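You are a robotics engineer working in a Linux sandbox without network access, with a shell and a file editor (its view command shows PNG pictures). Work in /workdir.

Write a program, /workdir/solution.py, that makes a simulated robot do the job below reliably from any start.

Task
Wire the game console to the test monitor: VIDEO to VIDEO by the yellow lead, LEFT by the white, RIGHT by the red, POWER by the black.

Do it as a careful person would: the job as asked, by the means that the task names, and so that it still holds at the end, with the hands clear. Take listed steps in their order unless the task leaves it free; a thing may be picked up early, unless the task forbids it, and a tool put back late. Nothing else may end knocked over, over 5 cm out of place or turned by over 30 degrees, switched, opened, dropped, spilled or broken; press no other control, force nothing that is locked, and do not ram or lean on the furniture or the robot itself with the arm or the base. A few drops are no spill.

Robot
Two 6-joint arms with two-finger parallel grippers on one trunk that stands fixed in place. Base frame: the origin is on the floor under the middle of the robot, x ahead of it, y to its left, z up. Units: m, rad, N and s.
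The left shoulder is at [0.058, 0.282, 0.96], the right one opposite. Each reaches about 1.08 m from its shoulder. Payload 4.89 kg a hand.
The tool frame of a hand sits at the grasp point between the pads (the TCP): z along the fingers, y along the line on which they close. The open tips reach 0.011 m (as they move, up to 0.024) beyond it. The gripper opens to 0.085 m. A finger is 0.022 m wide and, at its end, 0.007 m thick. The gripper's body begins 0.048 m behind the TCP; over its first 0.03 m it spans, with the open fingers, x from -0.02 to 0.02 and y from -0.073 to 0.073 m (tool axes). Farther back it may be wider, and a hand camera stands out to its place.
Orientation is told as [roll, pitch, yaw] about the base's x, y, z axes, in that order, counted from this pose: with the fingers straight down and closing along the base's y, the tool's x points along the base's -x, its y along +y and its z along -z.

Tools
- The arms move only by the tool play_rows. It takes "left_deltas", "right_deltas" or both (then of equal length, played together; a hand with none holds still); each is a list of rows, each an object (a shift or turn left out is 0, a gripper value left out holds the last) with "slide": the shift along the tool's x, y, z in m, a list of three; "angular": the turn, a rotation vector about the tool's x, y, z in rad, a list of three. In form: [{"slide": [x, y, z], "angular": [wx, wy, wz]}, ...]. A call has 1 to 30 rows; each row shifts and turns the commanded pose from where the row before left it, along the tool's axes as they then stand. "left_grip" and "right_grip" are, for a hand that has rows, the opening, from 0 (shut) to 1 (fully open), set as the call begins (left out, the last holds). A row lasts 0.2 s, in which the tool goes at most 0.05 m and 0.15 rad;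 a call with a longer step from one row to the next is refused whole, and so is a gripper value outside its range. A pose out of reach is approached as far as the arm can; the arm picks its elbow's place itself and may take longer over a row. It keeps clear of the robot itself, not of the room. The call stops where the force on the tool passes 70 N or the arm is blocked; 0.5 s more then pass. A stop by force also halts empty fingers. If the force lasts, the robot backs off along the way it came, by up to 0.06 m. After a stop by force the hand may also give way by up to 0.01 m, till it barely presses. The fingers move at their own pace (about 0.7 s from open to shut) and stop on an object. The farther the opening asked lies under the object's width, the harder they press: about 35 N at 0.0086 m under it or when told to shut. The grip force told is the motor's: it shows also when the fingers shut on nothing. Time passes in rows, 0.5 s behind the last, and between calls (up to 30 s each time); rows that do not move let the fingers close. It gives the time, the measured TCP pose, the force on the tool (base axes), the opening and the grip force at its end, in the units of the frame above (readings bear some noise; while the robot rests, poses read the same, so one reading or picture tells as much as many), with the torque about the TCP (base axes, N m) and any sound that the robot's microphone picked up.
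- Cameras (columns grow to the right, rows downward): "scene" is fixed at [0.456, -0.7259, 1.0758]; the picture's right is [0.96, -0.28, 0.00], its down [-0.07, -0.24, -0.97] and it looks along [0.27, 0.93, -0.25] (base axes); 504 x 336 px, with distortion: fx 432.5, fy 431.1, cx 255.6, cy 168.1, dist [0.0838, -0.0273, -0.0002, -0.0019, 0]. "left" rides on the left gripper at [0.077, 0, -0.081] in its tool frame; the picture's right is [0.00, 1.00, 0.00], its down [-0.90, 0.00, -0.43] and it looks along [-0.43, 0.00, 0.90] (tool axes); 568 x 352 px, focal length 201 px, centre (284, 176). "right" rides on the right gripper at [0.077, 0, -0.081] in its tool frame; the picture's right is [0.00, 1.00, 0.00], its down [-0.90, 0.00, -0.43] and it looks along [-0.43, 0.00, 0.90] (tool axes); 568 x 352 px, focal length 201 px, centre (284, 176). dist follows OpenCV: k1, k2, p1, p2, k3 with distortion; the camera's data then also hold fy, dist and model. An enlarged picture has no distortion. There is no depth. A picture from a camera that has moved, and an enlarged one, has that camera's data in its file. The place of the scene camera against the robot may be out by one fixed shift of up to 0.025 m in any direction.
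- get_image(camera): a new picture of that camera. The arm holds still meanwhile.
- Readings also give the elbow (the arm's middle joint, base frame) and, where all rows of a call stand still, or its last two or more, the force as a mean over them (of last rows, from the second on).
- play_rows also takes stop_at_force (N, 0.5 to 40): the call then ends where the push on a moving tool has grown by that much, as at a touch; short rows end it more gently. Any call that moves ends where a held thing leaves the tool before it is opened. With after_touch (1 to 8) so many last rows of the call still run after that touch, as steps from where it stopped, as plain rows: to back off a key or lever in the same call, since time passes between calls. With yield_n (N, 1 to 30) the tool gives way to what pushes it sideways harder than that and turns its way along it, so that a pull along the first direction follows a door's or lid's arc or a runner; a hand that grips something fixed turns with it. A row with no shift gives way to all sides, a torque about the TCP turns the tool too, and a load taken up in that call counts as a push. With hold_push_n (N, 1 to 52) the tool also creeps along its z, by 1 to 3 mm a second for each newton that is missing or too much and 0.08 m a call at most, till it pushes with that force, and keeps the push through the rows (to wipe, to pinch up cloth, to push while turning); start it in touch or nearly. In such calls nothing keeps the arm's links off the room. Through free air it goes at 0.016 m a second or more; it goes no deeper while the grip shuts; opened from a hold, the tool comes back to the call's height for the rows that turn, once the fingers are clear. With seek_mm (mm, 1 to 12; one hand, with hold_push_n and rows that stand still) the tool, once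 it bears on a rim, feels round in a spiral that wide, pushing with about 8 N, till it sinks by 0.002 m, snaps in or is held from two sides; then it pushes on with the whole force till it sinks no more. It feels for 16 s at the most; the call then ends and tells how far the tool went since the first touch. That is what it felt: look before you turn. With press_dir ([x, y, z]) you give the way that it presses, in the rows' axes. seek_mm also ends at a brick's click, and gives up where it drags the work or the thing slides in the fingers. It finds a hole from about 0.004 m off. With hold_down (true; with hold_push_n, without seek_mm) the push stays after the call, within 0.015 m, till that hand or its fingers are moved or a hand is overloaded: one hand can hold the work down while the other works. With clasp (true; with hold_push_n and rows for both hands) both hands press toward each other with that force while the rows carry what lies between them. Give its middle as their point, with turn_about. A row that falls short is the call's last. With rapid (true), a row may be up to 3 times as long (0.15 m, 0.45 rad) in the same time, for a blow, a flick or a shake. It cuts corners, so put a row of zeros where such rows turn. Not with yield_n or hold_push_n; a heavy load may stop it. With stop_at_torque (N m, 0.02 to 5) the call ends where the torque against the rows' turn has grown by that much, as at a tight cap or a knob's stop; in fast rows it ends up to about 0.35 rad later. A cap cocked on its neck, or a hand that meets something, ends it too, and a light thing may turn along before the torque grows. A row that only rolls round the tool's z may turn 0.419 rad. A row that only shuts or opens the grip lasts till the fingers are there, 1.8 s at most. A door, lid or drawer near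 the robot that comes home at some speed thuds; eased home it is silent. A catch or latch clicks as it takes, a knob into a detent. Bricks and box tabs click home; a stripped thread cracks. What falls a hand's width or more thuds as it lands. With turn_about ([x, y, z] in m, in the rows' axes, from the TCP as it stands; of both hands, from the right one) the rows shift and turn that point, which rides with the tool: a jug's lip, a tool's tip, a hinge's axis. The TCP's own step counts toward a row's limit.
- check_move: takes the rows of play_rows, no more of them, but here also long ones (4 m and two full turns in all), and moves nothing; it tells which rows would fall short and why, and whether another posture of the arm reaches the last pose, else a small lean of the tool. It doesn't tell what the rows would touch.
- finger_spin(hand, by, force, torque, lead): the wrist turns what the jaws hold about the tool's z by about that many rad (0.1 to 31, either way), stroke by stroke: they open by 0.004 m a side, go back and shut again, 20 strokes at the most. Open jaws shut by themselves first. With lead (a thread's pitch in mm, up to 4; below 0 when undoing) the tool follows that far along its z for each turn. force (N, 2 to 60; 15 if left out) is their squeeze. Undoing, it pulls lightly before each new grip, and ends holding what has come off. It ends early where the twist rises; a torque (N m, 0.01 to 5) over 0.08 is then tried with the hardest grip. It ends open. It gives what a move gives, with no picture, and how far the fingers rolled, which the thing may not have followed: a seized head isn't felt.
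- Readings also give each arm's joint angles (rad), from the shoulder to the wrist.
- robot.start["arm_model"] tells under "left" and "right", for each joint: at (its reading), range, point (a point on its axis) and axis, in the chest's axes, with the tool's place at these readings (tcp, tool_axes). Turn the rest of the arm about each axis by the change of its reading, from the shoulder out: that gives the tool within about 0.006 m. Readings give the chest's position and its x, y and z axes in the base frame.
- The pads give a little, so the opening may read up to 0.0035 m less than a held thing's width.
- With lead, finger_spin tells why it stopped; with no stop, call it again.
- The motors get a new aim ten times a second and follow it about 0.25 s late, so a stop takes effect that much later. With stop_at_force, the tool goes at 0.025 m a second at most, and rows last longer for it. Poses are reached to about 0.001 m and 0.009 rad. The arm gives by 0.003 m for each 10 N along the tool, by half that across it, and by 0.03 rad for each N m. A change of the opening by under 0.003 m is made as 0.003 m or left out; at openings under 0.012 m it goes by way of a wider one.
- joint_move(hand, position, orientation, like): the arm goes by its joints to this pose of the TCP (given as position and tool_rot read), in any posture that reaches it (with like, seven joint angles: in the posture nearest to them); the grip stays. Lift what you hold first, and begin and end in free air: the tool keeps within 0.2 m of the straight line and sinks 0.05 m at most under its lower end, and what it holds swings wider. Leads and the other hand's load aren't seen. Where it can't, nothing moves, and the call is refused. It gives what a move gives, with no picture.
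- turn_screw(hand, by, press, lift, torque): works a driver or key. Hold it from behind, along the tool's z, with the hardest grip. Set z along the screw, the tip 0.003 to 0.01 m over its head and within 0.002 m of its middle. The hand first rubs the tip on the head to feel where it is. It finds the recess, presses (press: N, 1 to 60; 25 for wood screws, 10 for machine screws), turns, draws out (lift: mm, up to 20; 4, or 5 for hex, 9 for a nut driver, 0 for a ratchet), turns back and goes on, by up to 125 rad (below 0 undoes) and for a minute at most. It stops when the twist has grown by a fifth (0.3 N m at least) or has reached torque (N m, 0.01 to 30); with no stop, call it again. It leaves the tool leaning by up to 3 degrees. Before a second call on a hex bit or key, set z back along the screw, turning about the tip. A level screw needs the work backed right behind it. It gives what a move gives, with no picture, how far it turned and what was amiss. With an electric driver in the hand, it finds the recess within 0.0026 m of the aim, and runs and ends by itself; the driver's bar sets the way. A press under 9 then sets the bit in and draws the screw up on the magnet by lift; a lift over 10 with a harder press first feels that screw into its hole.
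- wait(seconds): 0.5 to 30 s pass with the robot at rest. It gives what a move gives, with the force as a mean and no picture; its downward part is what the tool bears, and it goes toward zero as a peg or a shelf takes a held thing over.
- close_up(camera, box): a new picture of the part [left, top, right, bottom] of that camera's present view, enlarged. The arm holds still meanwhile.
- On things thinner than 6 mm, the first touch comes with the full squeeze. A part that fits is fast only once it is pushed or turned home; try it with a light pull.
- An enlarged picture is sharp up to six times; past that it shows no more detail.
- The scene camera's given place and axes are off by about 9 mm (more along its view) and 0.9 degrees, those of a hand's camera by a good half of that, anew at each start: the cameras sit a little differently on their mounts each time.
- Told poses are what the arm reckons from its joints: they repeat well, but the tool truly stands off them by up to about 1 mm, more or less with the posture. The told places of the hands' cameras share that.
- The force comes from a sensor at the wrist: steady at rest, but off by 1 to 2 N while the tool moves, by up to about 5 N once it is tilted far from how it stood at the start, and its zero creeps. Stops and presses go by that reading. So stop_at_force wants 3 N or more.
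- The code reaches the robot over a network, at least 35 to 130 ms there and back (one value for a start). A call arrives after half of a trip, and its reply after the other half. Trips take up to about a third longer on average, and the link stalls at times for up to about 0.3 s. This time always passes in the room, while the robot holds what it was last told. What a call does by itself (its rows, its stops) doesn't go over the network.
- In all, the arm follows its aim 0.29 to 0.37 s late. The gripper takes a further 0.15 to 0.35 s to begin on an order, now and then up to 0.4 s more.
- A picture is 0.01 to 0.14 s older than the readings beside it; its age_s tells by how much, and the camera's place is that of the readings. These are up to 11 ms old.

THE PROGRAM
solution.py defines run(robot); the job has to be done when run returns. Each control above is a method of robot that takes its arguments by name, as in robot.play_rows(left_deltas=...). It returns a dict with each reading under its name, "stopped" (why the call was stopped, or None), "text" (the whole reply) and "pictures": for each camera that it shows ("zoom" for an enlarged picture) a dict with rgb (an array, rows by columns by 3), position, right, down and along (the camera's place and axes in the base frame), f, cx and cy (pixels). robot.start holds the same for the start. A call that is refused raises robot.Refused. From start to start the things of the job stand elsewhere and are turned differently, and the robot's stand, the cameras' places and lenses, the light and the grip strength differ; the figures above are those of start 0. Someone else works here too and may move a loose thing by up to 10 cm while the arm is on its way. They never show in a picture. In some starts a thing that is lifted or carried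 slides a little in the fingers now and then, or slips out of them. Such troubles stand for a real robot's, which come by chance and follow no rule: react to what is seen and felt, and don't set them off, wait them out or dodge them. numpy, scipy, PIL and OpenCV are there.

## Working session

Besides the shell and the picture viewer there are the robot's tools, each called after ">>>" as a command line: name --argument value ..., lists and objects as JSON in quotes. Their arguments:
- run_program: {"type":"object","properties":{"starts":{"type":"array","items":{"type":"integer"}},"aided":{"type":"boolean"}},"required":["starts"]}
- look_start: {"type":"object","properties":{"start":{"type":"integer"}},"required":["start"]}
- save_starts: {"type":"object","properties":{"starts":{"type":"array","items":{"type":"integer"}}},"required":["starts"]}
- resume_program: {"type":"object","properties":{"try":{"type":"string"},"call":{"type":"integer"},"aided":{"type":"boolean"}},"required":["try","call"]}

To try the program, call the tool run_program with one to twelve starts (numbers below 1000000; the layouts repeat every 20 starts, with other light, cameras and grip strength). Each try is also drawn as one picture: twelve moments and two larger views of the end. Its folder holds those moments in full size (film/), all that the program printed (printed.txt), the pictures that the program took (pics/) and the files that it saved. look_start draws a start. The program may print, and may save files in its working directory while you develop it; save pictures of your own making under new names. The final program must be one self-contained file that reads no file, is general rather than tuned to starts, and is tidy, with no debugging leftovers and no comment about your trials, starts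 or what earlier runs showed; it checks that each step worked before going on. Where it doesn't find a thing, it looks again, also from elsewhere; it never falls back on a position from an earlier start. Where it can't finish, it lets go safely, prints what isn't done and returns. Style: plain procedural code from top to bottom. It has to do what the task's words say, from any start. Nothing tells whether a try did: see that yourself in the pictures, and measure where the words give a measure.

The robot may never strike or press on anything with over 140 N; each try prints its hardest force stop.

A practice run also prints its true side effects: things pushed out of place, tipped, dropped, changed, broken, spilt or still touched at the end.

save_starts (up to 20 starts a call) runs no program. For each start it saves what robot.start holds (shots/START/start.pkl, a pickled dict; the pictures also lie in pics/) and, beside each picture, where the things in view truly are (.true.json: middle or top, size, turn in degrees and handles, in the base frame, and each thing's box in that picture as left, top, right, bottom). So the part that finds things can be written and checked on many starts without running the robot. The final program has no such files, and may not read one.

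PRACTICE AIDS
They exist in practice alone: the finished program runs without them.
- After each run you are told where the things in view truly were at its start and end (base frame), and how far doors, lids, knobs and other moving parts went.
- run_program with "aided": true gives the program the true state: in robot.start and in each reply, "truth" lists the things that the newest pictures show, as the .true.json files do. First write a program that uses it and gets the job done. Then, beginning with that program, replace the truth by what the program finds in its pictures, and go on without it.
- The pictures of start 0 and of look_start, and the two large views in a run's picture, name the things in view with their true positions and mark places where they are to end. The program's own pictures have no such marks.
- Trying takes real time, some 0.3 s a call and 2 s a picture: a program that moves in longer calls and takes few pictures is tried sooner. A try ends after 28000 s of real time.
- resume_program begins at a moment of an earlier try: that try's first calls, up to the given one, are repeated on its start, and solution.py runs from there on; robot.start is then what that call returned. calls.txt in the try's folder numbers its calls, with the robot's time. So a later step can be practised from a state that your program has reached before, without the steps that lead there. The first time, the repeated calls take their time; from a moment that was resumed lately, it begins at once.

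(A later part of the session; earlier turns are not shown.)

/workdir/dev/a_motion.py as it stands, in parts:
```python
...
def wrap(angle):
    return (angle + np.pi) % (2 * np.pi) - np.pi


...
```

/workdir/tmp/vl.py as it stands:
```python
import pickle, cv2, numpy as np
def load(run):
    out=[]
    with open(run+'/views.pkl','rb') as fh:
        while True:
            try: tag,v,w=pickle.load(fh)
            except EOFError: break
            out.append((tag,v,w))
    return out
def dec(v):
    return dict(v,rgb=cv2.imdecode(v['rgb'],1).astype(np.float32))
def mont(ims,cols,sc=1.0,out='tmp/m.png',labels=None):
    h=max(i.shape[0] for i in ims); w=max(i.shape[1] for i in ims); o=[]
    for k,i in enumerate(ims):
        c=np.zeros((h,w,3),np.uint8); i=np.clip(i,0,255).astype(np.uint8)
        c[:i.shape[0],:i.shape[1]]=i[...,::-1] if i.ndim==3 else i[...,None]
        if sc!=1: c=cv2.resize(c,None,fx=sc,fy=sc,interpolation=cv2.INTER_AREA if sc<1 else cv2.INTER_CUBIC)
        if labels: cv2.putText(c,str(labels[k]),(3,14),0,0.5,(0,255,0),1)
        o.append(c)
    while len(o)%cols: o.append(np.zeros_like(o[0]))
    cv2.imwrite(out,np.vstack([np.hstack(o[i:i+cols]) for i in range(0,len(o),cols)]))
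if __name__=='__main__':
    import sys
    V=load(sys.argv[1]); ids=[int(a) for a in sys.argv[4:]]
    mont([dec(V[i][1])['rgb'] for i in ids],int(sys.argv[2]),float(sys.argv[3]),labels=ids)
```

```bash
cd /workdir
grep -v "held\|front error\|rings\|cord seen" runs/013_start120/printed.txt | cut -c1-170 | sed -n '14,75p'
```

```text
   direct right [ 0.7301  0.0467  0.7456 -0.5906  0.0042] [ 0.6743  0.0439  0.7466 -0.9     0.    ]
   close look [ 0.7302  0.0467  0.7456 -0.5935  0.0036] 0.91
   push short 0.0001 [-11.9   0.5   1.3]  heard: snap False
      doubt -0.19  heard: snap
survey 3 yC yM rM wC wM lost: [] -> ('red', 'monitor')
   direct right [ 0.7108 -0.0641  0.7462 -0.9233  0.0213] [ 0.6442 -0.1184  0.7466 -0.9     0.    ]
   close look [ 0.7108 -0.0642  0.7463 -0.9191  0.0141] 0.99
   push short 0.0015 [-16.8   0.5   1.9]  heard: snap False
      doubt -0.05  heard: snap
survey 4 yC? yM wC wM lost: [] -> ('white', 'monitor')
   relay left [ 0.7309  0.1872  0.7487 -0.6649 -0.0025] [ 0.6445  0.0012  0.7466 -0.9     0.    ]
   close look [ 0.7312  0.1872  0.7477 -0.6536 -0.0674] 0.9
      doubt -0.08 
survey 4 yC? yM wC wM lost: [] -> ('white', 'console')
   direct left [ 0.7768  0.2301  0.7478  0.2175 -0.0421] [0.6294 0.0654 0.7466 0.9    0.    ]
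   close look [ 0.7769  0.2302  0.7476  0.2156 -0.058 ] 0.94
   push short 0.0013 [-17.1   2.2   1.7]  heard: snap False
      doubt -0.08  heard: snap
survey 5 yC? yM wM lost: [] -> ('white', 'monitor')
   direct right [ 0.6459 -0.0128  0.7489 -1.3401  0.0777] [ 0.6298 -0.0738  0.7466 -0.9     0.    ]
   close look [ 0.646  -0.0131  0.748  -1.3172 -0.0367] 0.7
   push short 0.0008 [-10.8  -1.1   0.5]  heard: snap False
      doubt -0.1  heard: snap
survey 6 yC? yM lost: [] -> ('yellow', 'console')
   pull right [ 0.7397 -0.1938  0.7411] [ 0.6935 -0.2129  0.7411] 0.02 0.02
      doubt 1.0 
survey 5 yC yM wM lost: [] -> ('white', 'monitor')
   direct right [ 0.7706 -0.0863  0.7702 -0.1385  0.2014] [ 0.6292 -0.0742  0.7466 -0.9     0.    ]
   close look [ 0.7709 -0.0866  0.77   -0.1409  0.1964] 0.47
      doubt -0.02 
survey 5 yC yM wM lost: [] -> ('white', 'monitor')
   direct right [ 0.7605 -0.0834  0.7683 -0.2488  0.2065] [ 0.6292 -0.0742  0.7466 -0.9     0.    ]
   close look [ 0.7608 -0.0836  0.7682 -0.2486  0.2094] 0.51
      doubt -0.06 
survey 5 yC yM wM lost: [] -> ('yellow', 'console')
   relay right [ 0.7452 -0.2079  0.7465  0.0766  0.0041] [ 0.6146 -0.0384  0.7466  0.9     0.    ]
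   close look [ 0.7452 -0.2078  0.7465  0.077  -0.0013] 1.0
      doubt -0.12 
survey 5 yC yM wM lost: [] -> ('yellow', 'monitor')
   direct right [ 0.788  -0.255   0.7464 -0.1571  0.0007] [ 0.6445 -0.1052  0.7466 -0.9     0.    ]
   close look [ 0.7881 -0.255   0.7464 -0.1584 -0.0057] 1.0
   push short 0.0012 [-16.   -2.7   2.7]  heard: snap False
      doubt -0.1  heard: snap
survey 6 yC wM lost: [] -> ('yellow', 'console')
   direct left [ 0.6152 -0.0309  0.7473  1.4791  0.0089] [0.6294 0.0214 0.7466 0.9    0.    ]
   close look [ 0.6152 -0.0308  0.7472  1.4779 -0.0091] 1.0
   push short 0.0007 [-15.3   1.2   1.4]  heard: snap False
      doubt -0.04  heard: snap
survey 7 wM lost: [] -> ('white', 'monitor')
   pull right [ 0.6622 -0.0209  0.7411] [0.6507 0.0068 0.7411] -1.27 -0.77
   snag [ 0.6597 -0.0112  0.7456] [ 3.6 -1.7 -0.6]
      doubt -0.06 
survey 7 wM lost: [] -> ('white', 'monitor')
   direct right [ 0.7572 -0.0837  0.7704 -0.3198  0.3423] [ 0.6299 -0.074   0.7466 -0.9     0.    ]
   close look [ 0.764  -0.0838  0.7692 -0.2137  0.2803] 0.47
      doubt -0.07 
survey 7 wM lost: [] -> ('white', 'monitor')
   direct right [ 0.8099 -0.1031  0.7786 -0.43    0.1647] [ 0.6297 -0.074   0.7466 -0.9     0.    ]
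   close look [ 0.8099 -0.1031  0.7786 -0.43    0.1647] 0.04
      doubt -0.02 
survey 7 wM lost: [] -> ('white', 'monitor')
   pull left [0.6621 0.0002 0.7411] [0.6506 0.0279 0.7411] -1.66 -1.19
```

```bash
cd /workdir && grep -h "thud" runs/013_*/calls.log | cut -c1-330; grep -l thud runs/0*/calls.log; n=$(grep -n thud runs/013_start128/calls.log | cut -d: -f1); sed -n "$((n-6)),$((n+1))p" runs/013_start128/calls.log | cut -c1-260; python3 tmp/sv.py runs/013_start128 9 10 11 12 13 14 > /dev/null
```

```text
322 t=547.8 v=159 play_rows move_both<survey_views<survey {'left_deltas': 5, 'left_grip': 1.0, 'right_deltas': 5, 'right_grip': 1.0} | left [0.53, 0.1408, 0.9413] [0.004, -0.002, -0.002] F[0.4, 0.7, -0.4] o0.0853 | right [0.5316, -0.1591, 0.942] [0.0, -0.002, -0.001] F[0.0, 0.5, -0.4] o0.0853 heard: thud
runs/013_start128/calls.log
316 t=529.7 v=159 play_rows pull_free<see_to {'stop_at_force': 5, 'right_deltas': 5} | right [0.5529, -0.0949, 0.7415] [-0.001, -0.004, 0.309] F[-0.3, 0.1, 0.1] o0.0137 
317 t=531.4 v=159 play_rows set_opening<pull_free<see_to {'right_deltas': 3, 'right_grip': 0.0} | right [0.5529, -0.0949, 0.7415] [-0.001, -0.004, 0.309] F[-0.2, 0.1, 0.4] o0.0027 
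318 t=534.4 v=159 play_rows draw_along<pull_free<see_to {'stop_at_force': 5, 'right_deltas': 8} | right [0.5054, -0.1131, 0.7463] [-0.002, -0.003, 0.301] F[0.6, 0.6, -0.5] o0.0027 
319 t=535.3 v=159 play_rows pull_free<see_to {'stop_at_force': 3, 'right_deltas': 1} | right [0.5056, -0.1132, 0.7441] [-0.002, -0.003, 0.301] F[0.3, 0.4, -0.1] o0.0027 
320 t=537.0 v=159 play_rows set_opening<let_go<pull_free<see_to {'right_deltas': 3, 'right_grip': 0.165} | right [0.5054, -0.1131, 0.7442] [0.005, 0.003, 0.3] F[0.4, 0.4, -0.3] o0.0141 
321 t=546.1 v=159 play_rows let_go<pull_free<see_to {'stop_at_force': 5, 'right_deltas': 7} | right [0.5044, -0.1133, 0.9509] [0.005, 0.004, 0.302] F[0.9, 0.2, -0.4] o0.0141 
322 t=547.8 v=159 play_rows move_both<survey_views<survey {'left_deltas': 5, 'left_grip': 1.0, 'right_deltas': 5, 'right_grip': 1.0} | left [0.53, 0.1408, 0.9413] [0.004, -0.002, -0.002] F[0.4, 0.7, -0.4] o0.0853 | right [0.5316, -0.1591, 0.942] [0.0, -0.002, 
323 t=None v=159 close_up look_at<survey_views<survey {}
```

View /workdir/tmp/m.png

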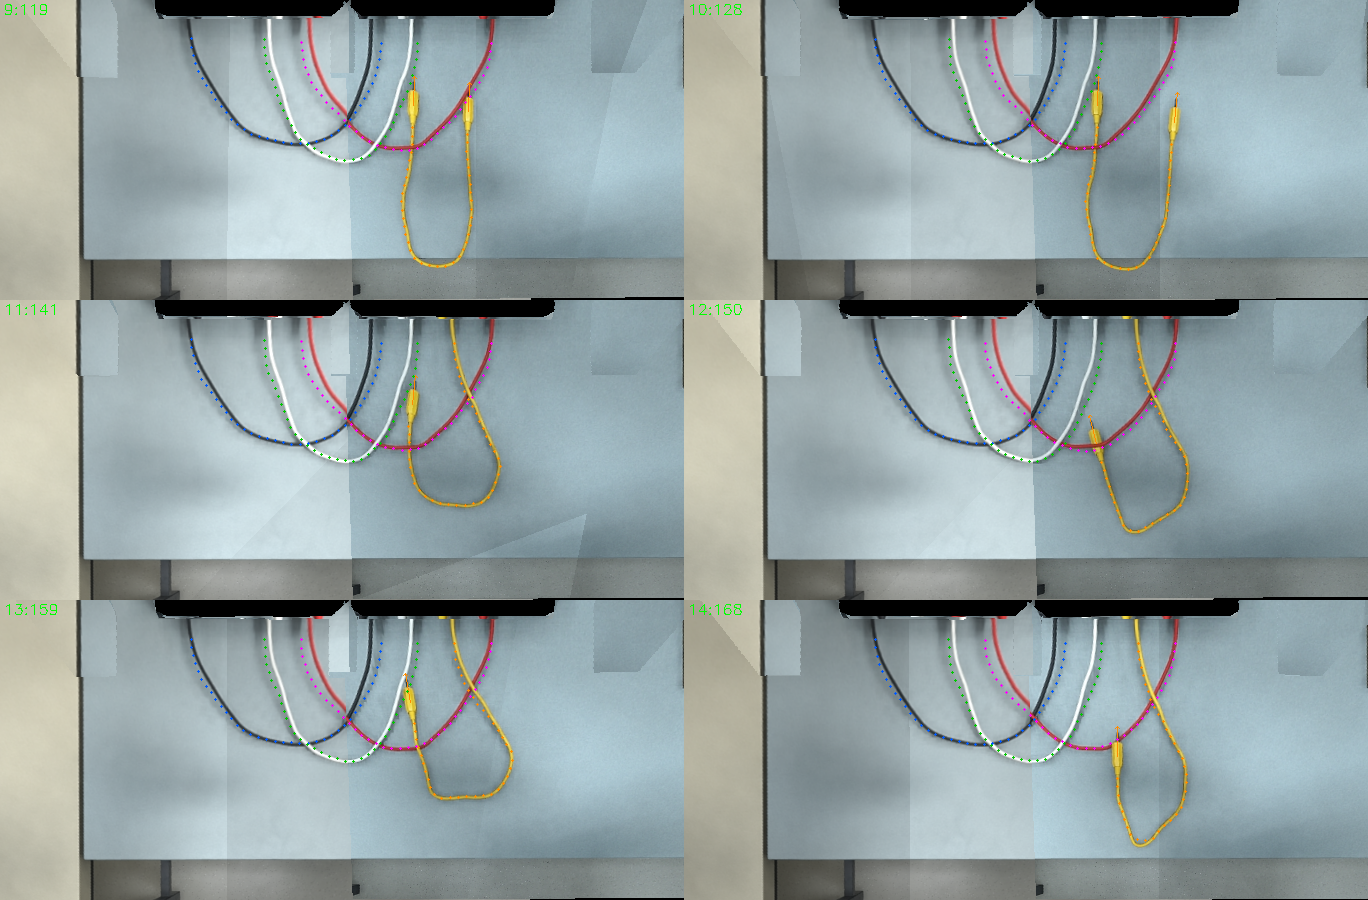

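```bash
cd /workdir && cat > tmp/t15.py <<'EOF'
# collect pulls: state before / after
import sys,glob,re; sys.path.insert(0,'tmp')
from sv import *
out=[]
for run in sorted(glob.glob('runs/009_*')+glob.glob('runs/01[0-9]_*')+glob.glob('runs/02[0-9]_*')):
    if run[5:8] in ('011','012') or run.endswith(('010_start105','013_start120')): continue
    V=load(run); L=open(run+'/calls.log').read().splitlines()
    for i,l in enumerate(L):
        if 'set_opening<pull_free' not in l: continue
        def pose(l):
            m=re.search(r'\| (left|right) \[(.*?)\] \[(.*?)\] F\[(.*?)\] o([\d.]+)',l); return np.array(eval(m.group(2))),eval(m.group(3))[2],float(m.group(5))
        g,gy,o=pose(l); j=i+1
        while 'set_opening<let_go' not in L[j]: j+=1
        e,ey,_=pose(L[j]); v=int(re.search(r' v=(\d+)',l).group(1))
        if j==i+1 or v+8>=len(V): print(run,'no grip',o); continue
        a,b=V[v-1][2],V[v+8][2]
        best=min(((np.linalg.norm(x['cord'][:,:2]-g[:2],axis=1).min(),c) for c,x in a['leads'].items()))
        c=best[1]
        if c not in b['leads']: continue
        k=np.linalg.norm(a['leads'][c]['cord'][:,:2]-g[:2],axis=1).argmin(); n=len(a['leads'][c]['cord'])
        for d,kk in (('monitor',k),('console',n-1-k)):
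            if (c,d) not in a['home']: out.append((run,c,d,kk,g,e,ey-gy,a['leads'][c],b['leads'][c][d]))
pickle.dump(out,open('tmp/pulls.pkl','wb'))
for run,c,d,k,g,e,turn,lead,after in sorted(out,key=lambda o:o[3]):
    p=lead[d]; R=Rotation.from_euler('z',-p[3]).as_matrix(); sp=Rotation.from_euler('z',turn).as_matrix()
    if k<50: print(run[5:],c[0],d[0],'k',k,'pull',(R@(e-g))[:2].round(3),'turn',round(turn,2),'| rigid',(R@(e+sp@(p[:3]-g)-p[:3]))[:2].round(3),'got',(R@(after-p)[:3])[:2].round(3),round(wrap(after[3]-p[3]),2))
EOF
python3 tmp/t15.py
```

```text
runs/009_start18 no grip 0.0
runs/009_start18 no grip 0.0
runs/009_start18 no grip 0.0
runs/009_start18 no grip 0.0
009_start13 w c k 3 pull [0.01  0.069] turn 0.0 | rigid [0.01  0.069] got [0.009 0.066] 0.03
009_start13 w m k 3 pull [-0.048 -0.014] turn 0.5 | rigid [-0.053  0.006] got [-0.023 -0.034] -0.47
009_start18 w c k 3 pull [0.03  0.003] turn 0.01 | rigid [0.03  0.003] got [ 0.029 -0.001] -0.04
009_start6 w m k 3 pull [-0.031 -0.004] turn 0.5 | rigid [-0.036  0.016] got [-0.03   0.016] 0.36
010_start101 w m k 3 pull [-0.028  0.012] turn 0.01 | rigid [-0.028  0.012] got [-0.028  0.01 ] -0.02
010_start101 y c k 3 pull [-0.011 -0.03 ] turn 0.01 | rigid [-0.011 -0.029] got [-0.011 -0.029] -0.05
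010_start104 b m k 3 pull [-0.05  -0.008] turn 0.01 | rigid [-0.05  -0.008] got [-0.048 -0.012] -0.24
010_start108 w m k 3 pull [-0.026  0.014] turn 0.29 | rigid [-0.027  0.026] got [-0.027  0.027] 0.3
010_start110 b m k 3 pull [-0.051  0.005] turn 0.0 | rigid [-0.051  0.005] got [-0.051  0.006] -0.01
013_start111 w c k 3 pull [-0.03  -0.002] turn 0.01 | rigid [-0.03  -0.001] got [-0.03  -0.001] -0.01
013_start112 w m k 3 pull [-0.028  0.013] turn -0.01 | rigid [-0.028  0.013] got [-0.027  0.013] 0.03
013_start115 w m k 3 pull [-0.022  0.019] turn 0.01 | rigid [-0.022  0.02 ] got [-0.023  0.021] 0.07
013_start126 w m k 3 pull [-0.029  0.009] turn 0.46 | rigid [-0.033  0.026] got [-0.03   0.027] 0.41
013_start128 r c k 3 pull [-0.015  0.025] turn -0.01 | rigid [-0.015  0.025] got [-0.016  0.024] 0.01
013_start128 w m k 3 pull [-0.026  0.014] turn 0.29 | rigid [-0.027  0.024] got [-0.027  0.027] 0.32
013_start128 y m k 3 pull [-0.011 -0.028] turn -0.01 | rigid [-0.011 -0.028] got [-0.011 -0.027] -0.06
013_start128 y c k 3 pull [-0.051 -0.005] turn -0.01 | rigid [-0.051 -0.005] got [ 0.048 -0.01 ] -0.09
013_start130 b m k 3 pull [-0.05   0.003] turn 0.01 | rigid [-0.05   0.003] got [-0.049  0.002] -0.09
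009_start13 b m k 4 pull [-0.067 -0.013] turn -0.0 | rigid [-0.067 -0.013] got [-0.065 -0.017] -0.12
013_start119 w m k 4 pull [-0.028  0.011] turn 0.5 | rigid [-0.033  0.031] got [-0.031  0.032] 0.46
009_start16 w m k 5 pull [-0.058 -0.038] turn -0.01 | rigid [-0.058 -0.038] got [-0.06  -0.034] 0.15
009_start18 w m k 7 pull [-0.014  0.026] turn 0.49 | rigid [-0.02   0.056] got [-0.001 -0.016] 0.16
010_start110 w m k 7 pull [-0.03   0.002] turn 0.51 | rigid [-0.039  0.032] got [-0.034  0.03 ] 0.48
013_start117 b c k 7 pull [-0.041  0.028] turn -0.0 | rigid [-0.041  0.028] got [-0.038  0.038] 0.34
013_start117 w m k 7 pull [-0.027  0.013] turn 0.5 | rigid [-0.035  0.04 ] got [-0.034  0.041] 0.52
010_start104 w m k 8 pull [-0.066 -0.021] turn -0.0 | rigid [-0.066 -0.021] got [-0.068 -0.052] -0.65
013_start130 w m k 8 pull [-0.03   0.002] turn 0.5 | rigid [-0.039  0.031] got [-0.034  0.024] 0.43
009_start16 y c k 9 pull [-0.03   0.004] turn -0.51 | rigid [-0.04  -0.029] got [-0.035 -0.025] -0.47
010_start109 y c k 9 pull [-0.045 -0.024] turn 0.01 | rigid [-0.045 -0.023] got [-0.044 -0.022] 0.0
013_start126 y c k 9 pull [-0.    0.03] turn 0.0 | rigid [-0.    0.03] got [-0.007  0.004] -0.36
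009_start18 w m k 11 pull [-0.012  0.047] turn 0.49 | rigid [-0.025  0.084] got [ 0.184 -0.516] -1.28
009_start6 y c k 11 pull [ 0.019 -0.046] turn -0.5 | rigid [ 0.008 -0.08 ] got [-0.015 -0.026] 0.53
010_start102 w m k 11 pull [-0.046  0.019] turn 0.01 | rigid [-0.046  0.02 ] got [-0.045  0.013] -0.01
013_start117 y c k 11 pull [-0.016 -0.025] turn -0.01 | rigid [-0.016 -0.026] got [-0.015 -0.017] 0.05
013_start111 y c k 12 pull [-0.03  -0.003] turn -0.5 | rigid [-0.044 -0.041] got [-0.04 -0.04] -0.61
010_start104 b m k 13 pull [-0.028 -0.013] turn 1.14 | rigid [-0.086  0.067] got [-0.06  0.01] 0.09
013_start111 r c k 13 pull [-0.026 -0.014] turn -0.5 | rigid [-0.036 -0.056] got [-0.024 -0.029] -0.14
013_start126 y c k 13 pull [ 0.024 -0.045] turn -0.49 | rigid [ 0.01  -0.084] got [0.005 0.003] 0.45
009_start6 y c k 14 pull [ 0.046 -0.052] turn -0.5 | rigid [ 0.031 -0.094] got [ 0.028 -0.01 ] 0.32
009_start6 y c k 15 pull [ 0.013 -0.028] turn -0.49 | rigid [-0.007 -0.068] got [-0.004  0.   ] 0.01
009_start6 y c k 15 pull [0.025 0.065] turn -1.0 | rigid [-0.04   0.025] got [-0.029  0.016] -0.47
013_start117 y c k 15 pull [-0.027  0.013] turn -0.5 | rigid [-0.041 -0.032] got [-0.029 -0.005] -0.23
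013_start126 y c k 15 pull [ 0.045 -0.053] turn -0.5 | rigid [ 0.029 -0.1  ] got [ 0.03  -0.016] 0.23
013_start128 y c k 15 pull [-0.044 -0.025] turn -0.5 | rigid [-0.049 -0.071] got [-0.046 -0.006] 0.39
013_start128 y c k 15 pull [-0.069 -0.015] turn -0.5 | rigid [-0.078 -0.061] got [-0.068 -0.016] -0.16
009_start13 w m k 16 pull [-0.026 -0.017] turn -0.49 | rigid [-0.038 -0.067] got [-0.026 -0.017] 0.03
009_start18 w m k 16 pull [-0.029 -0.009] turn 0.49 | rigid [-0.049  0.037] got [-0.034 -0.002] 0.12
009_start16 w m k 18 pull [-0.03  -0.006] turn 0.49 | rigid [-0.048  0.048] got [-0.039 -0.006] 0.03
013_start111 y c k 19 pull [-0.028  0.011] turn -0.51 | rigid [-0.052 -0.041] got [-0.031  0.005] -0.12
013_start125 y c k 20 pull [-0.049  0.008] turn -0.5 | rigid [-0.058 -0.052] got [-0.047 -0.002] -0.16
013_start125 y c k 21 pull [ 0.015 -0.025] turn -0.01 | rigid [ 0.015 -0.026] got [ 0.007 -0.004] -0.04
009_start18 w m k 22 pull [-0.052  0.048] turn 0.5 | rigid [-0.073  0.112] got [-0.056  0.026] -0.22
010_start102 w m k 23 pull [-0.042 -0.028] turn 0.47 | rigid [-0.065  0.033] got [-0.048 -0.003] 0.21
013_start125 y c k 23 pull [-0.027  0.011] turn -0.46 | rigid [-0.03  -0.051] got [-0.022  0.   ] -0.17
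009_start16 w m k 24 pull [-0.025 -0.016] turn 0.4 | rigid [-0.041  0.04 ] got [-0.027 -0.01 ] 0.01
009_start16 w m k 24 pull [-0.027 -0.015] turn 0.4 | rigid [-0.046  0.039] got [-0.027 -0.017] -0.03
010_start102 w m k 24 pull [-0.029 -0.009] turn 0.4 | rigid [-0.045  0.047] got [-0.031 -0.001] 0.01
010_start102 w m k 24 pull [-0.029 -0.009] turn 0.4 | rigid [-0.049  0.046] got [-0.031 -0.001] 0.1
009_start16 w m k 25 pull [-0.03   0.004] turn 0.39 | rigid [-0.053  0.056] got [-0.028 -0.016] 0.09
013_start111 y c k 25 pull [-0.05  -0.006] turn -0.33 | rigid [-0.058 -0.052] got [-0.049 -0.   ] 0.15
009_start6 y c k 32 pull [-0.069 -0.06 ] turn 0.0 | rigid [-0.069 -0.06 ] got [-0.078 -0.001] 0.38
013_start126 y c k 32 pull [-0.07  -0.059] turn 0.01 | rigid [-0.071 -0.057] got [-0.082  0.006] 0.36
010_start104 b m k 36 pull [-0.033  0.036] turn 0.01 | rigid [-0.033  0.038] got [-0.06   0.013] -0.03
013_start125 y m k 37 pull [-0.109 -0.006] turn -0.01 | rigid [-0.11  -0.007] got [-0.102 -0.011] -0.14
013_start125 y c k 38 pull [-0.108 -0.02 ] turn -0.01 | rigid [-0.108 -0.022] got [-0.106  0.013] -0.39
009_start6 y m k 43 pull [-0.069 -0.059] turn 0.0 | rigid [-0.069 -0.059] got [-0.078 -0.009] 0.31
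013_start126 y m k 43 pull [-0.069 -0.06 ] turn 0.01 | rigid [-0.068 -0.058] got [-0.075 -0.009] 0.3
010_start104 w m k 44 pull [0.003 0.029] turn 0.01 | rigid [0.003 0.028] got [0.037 0.101] 2.68
```

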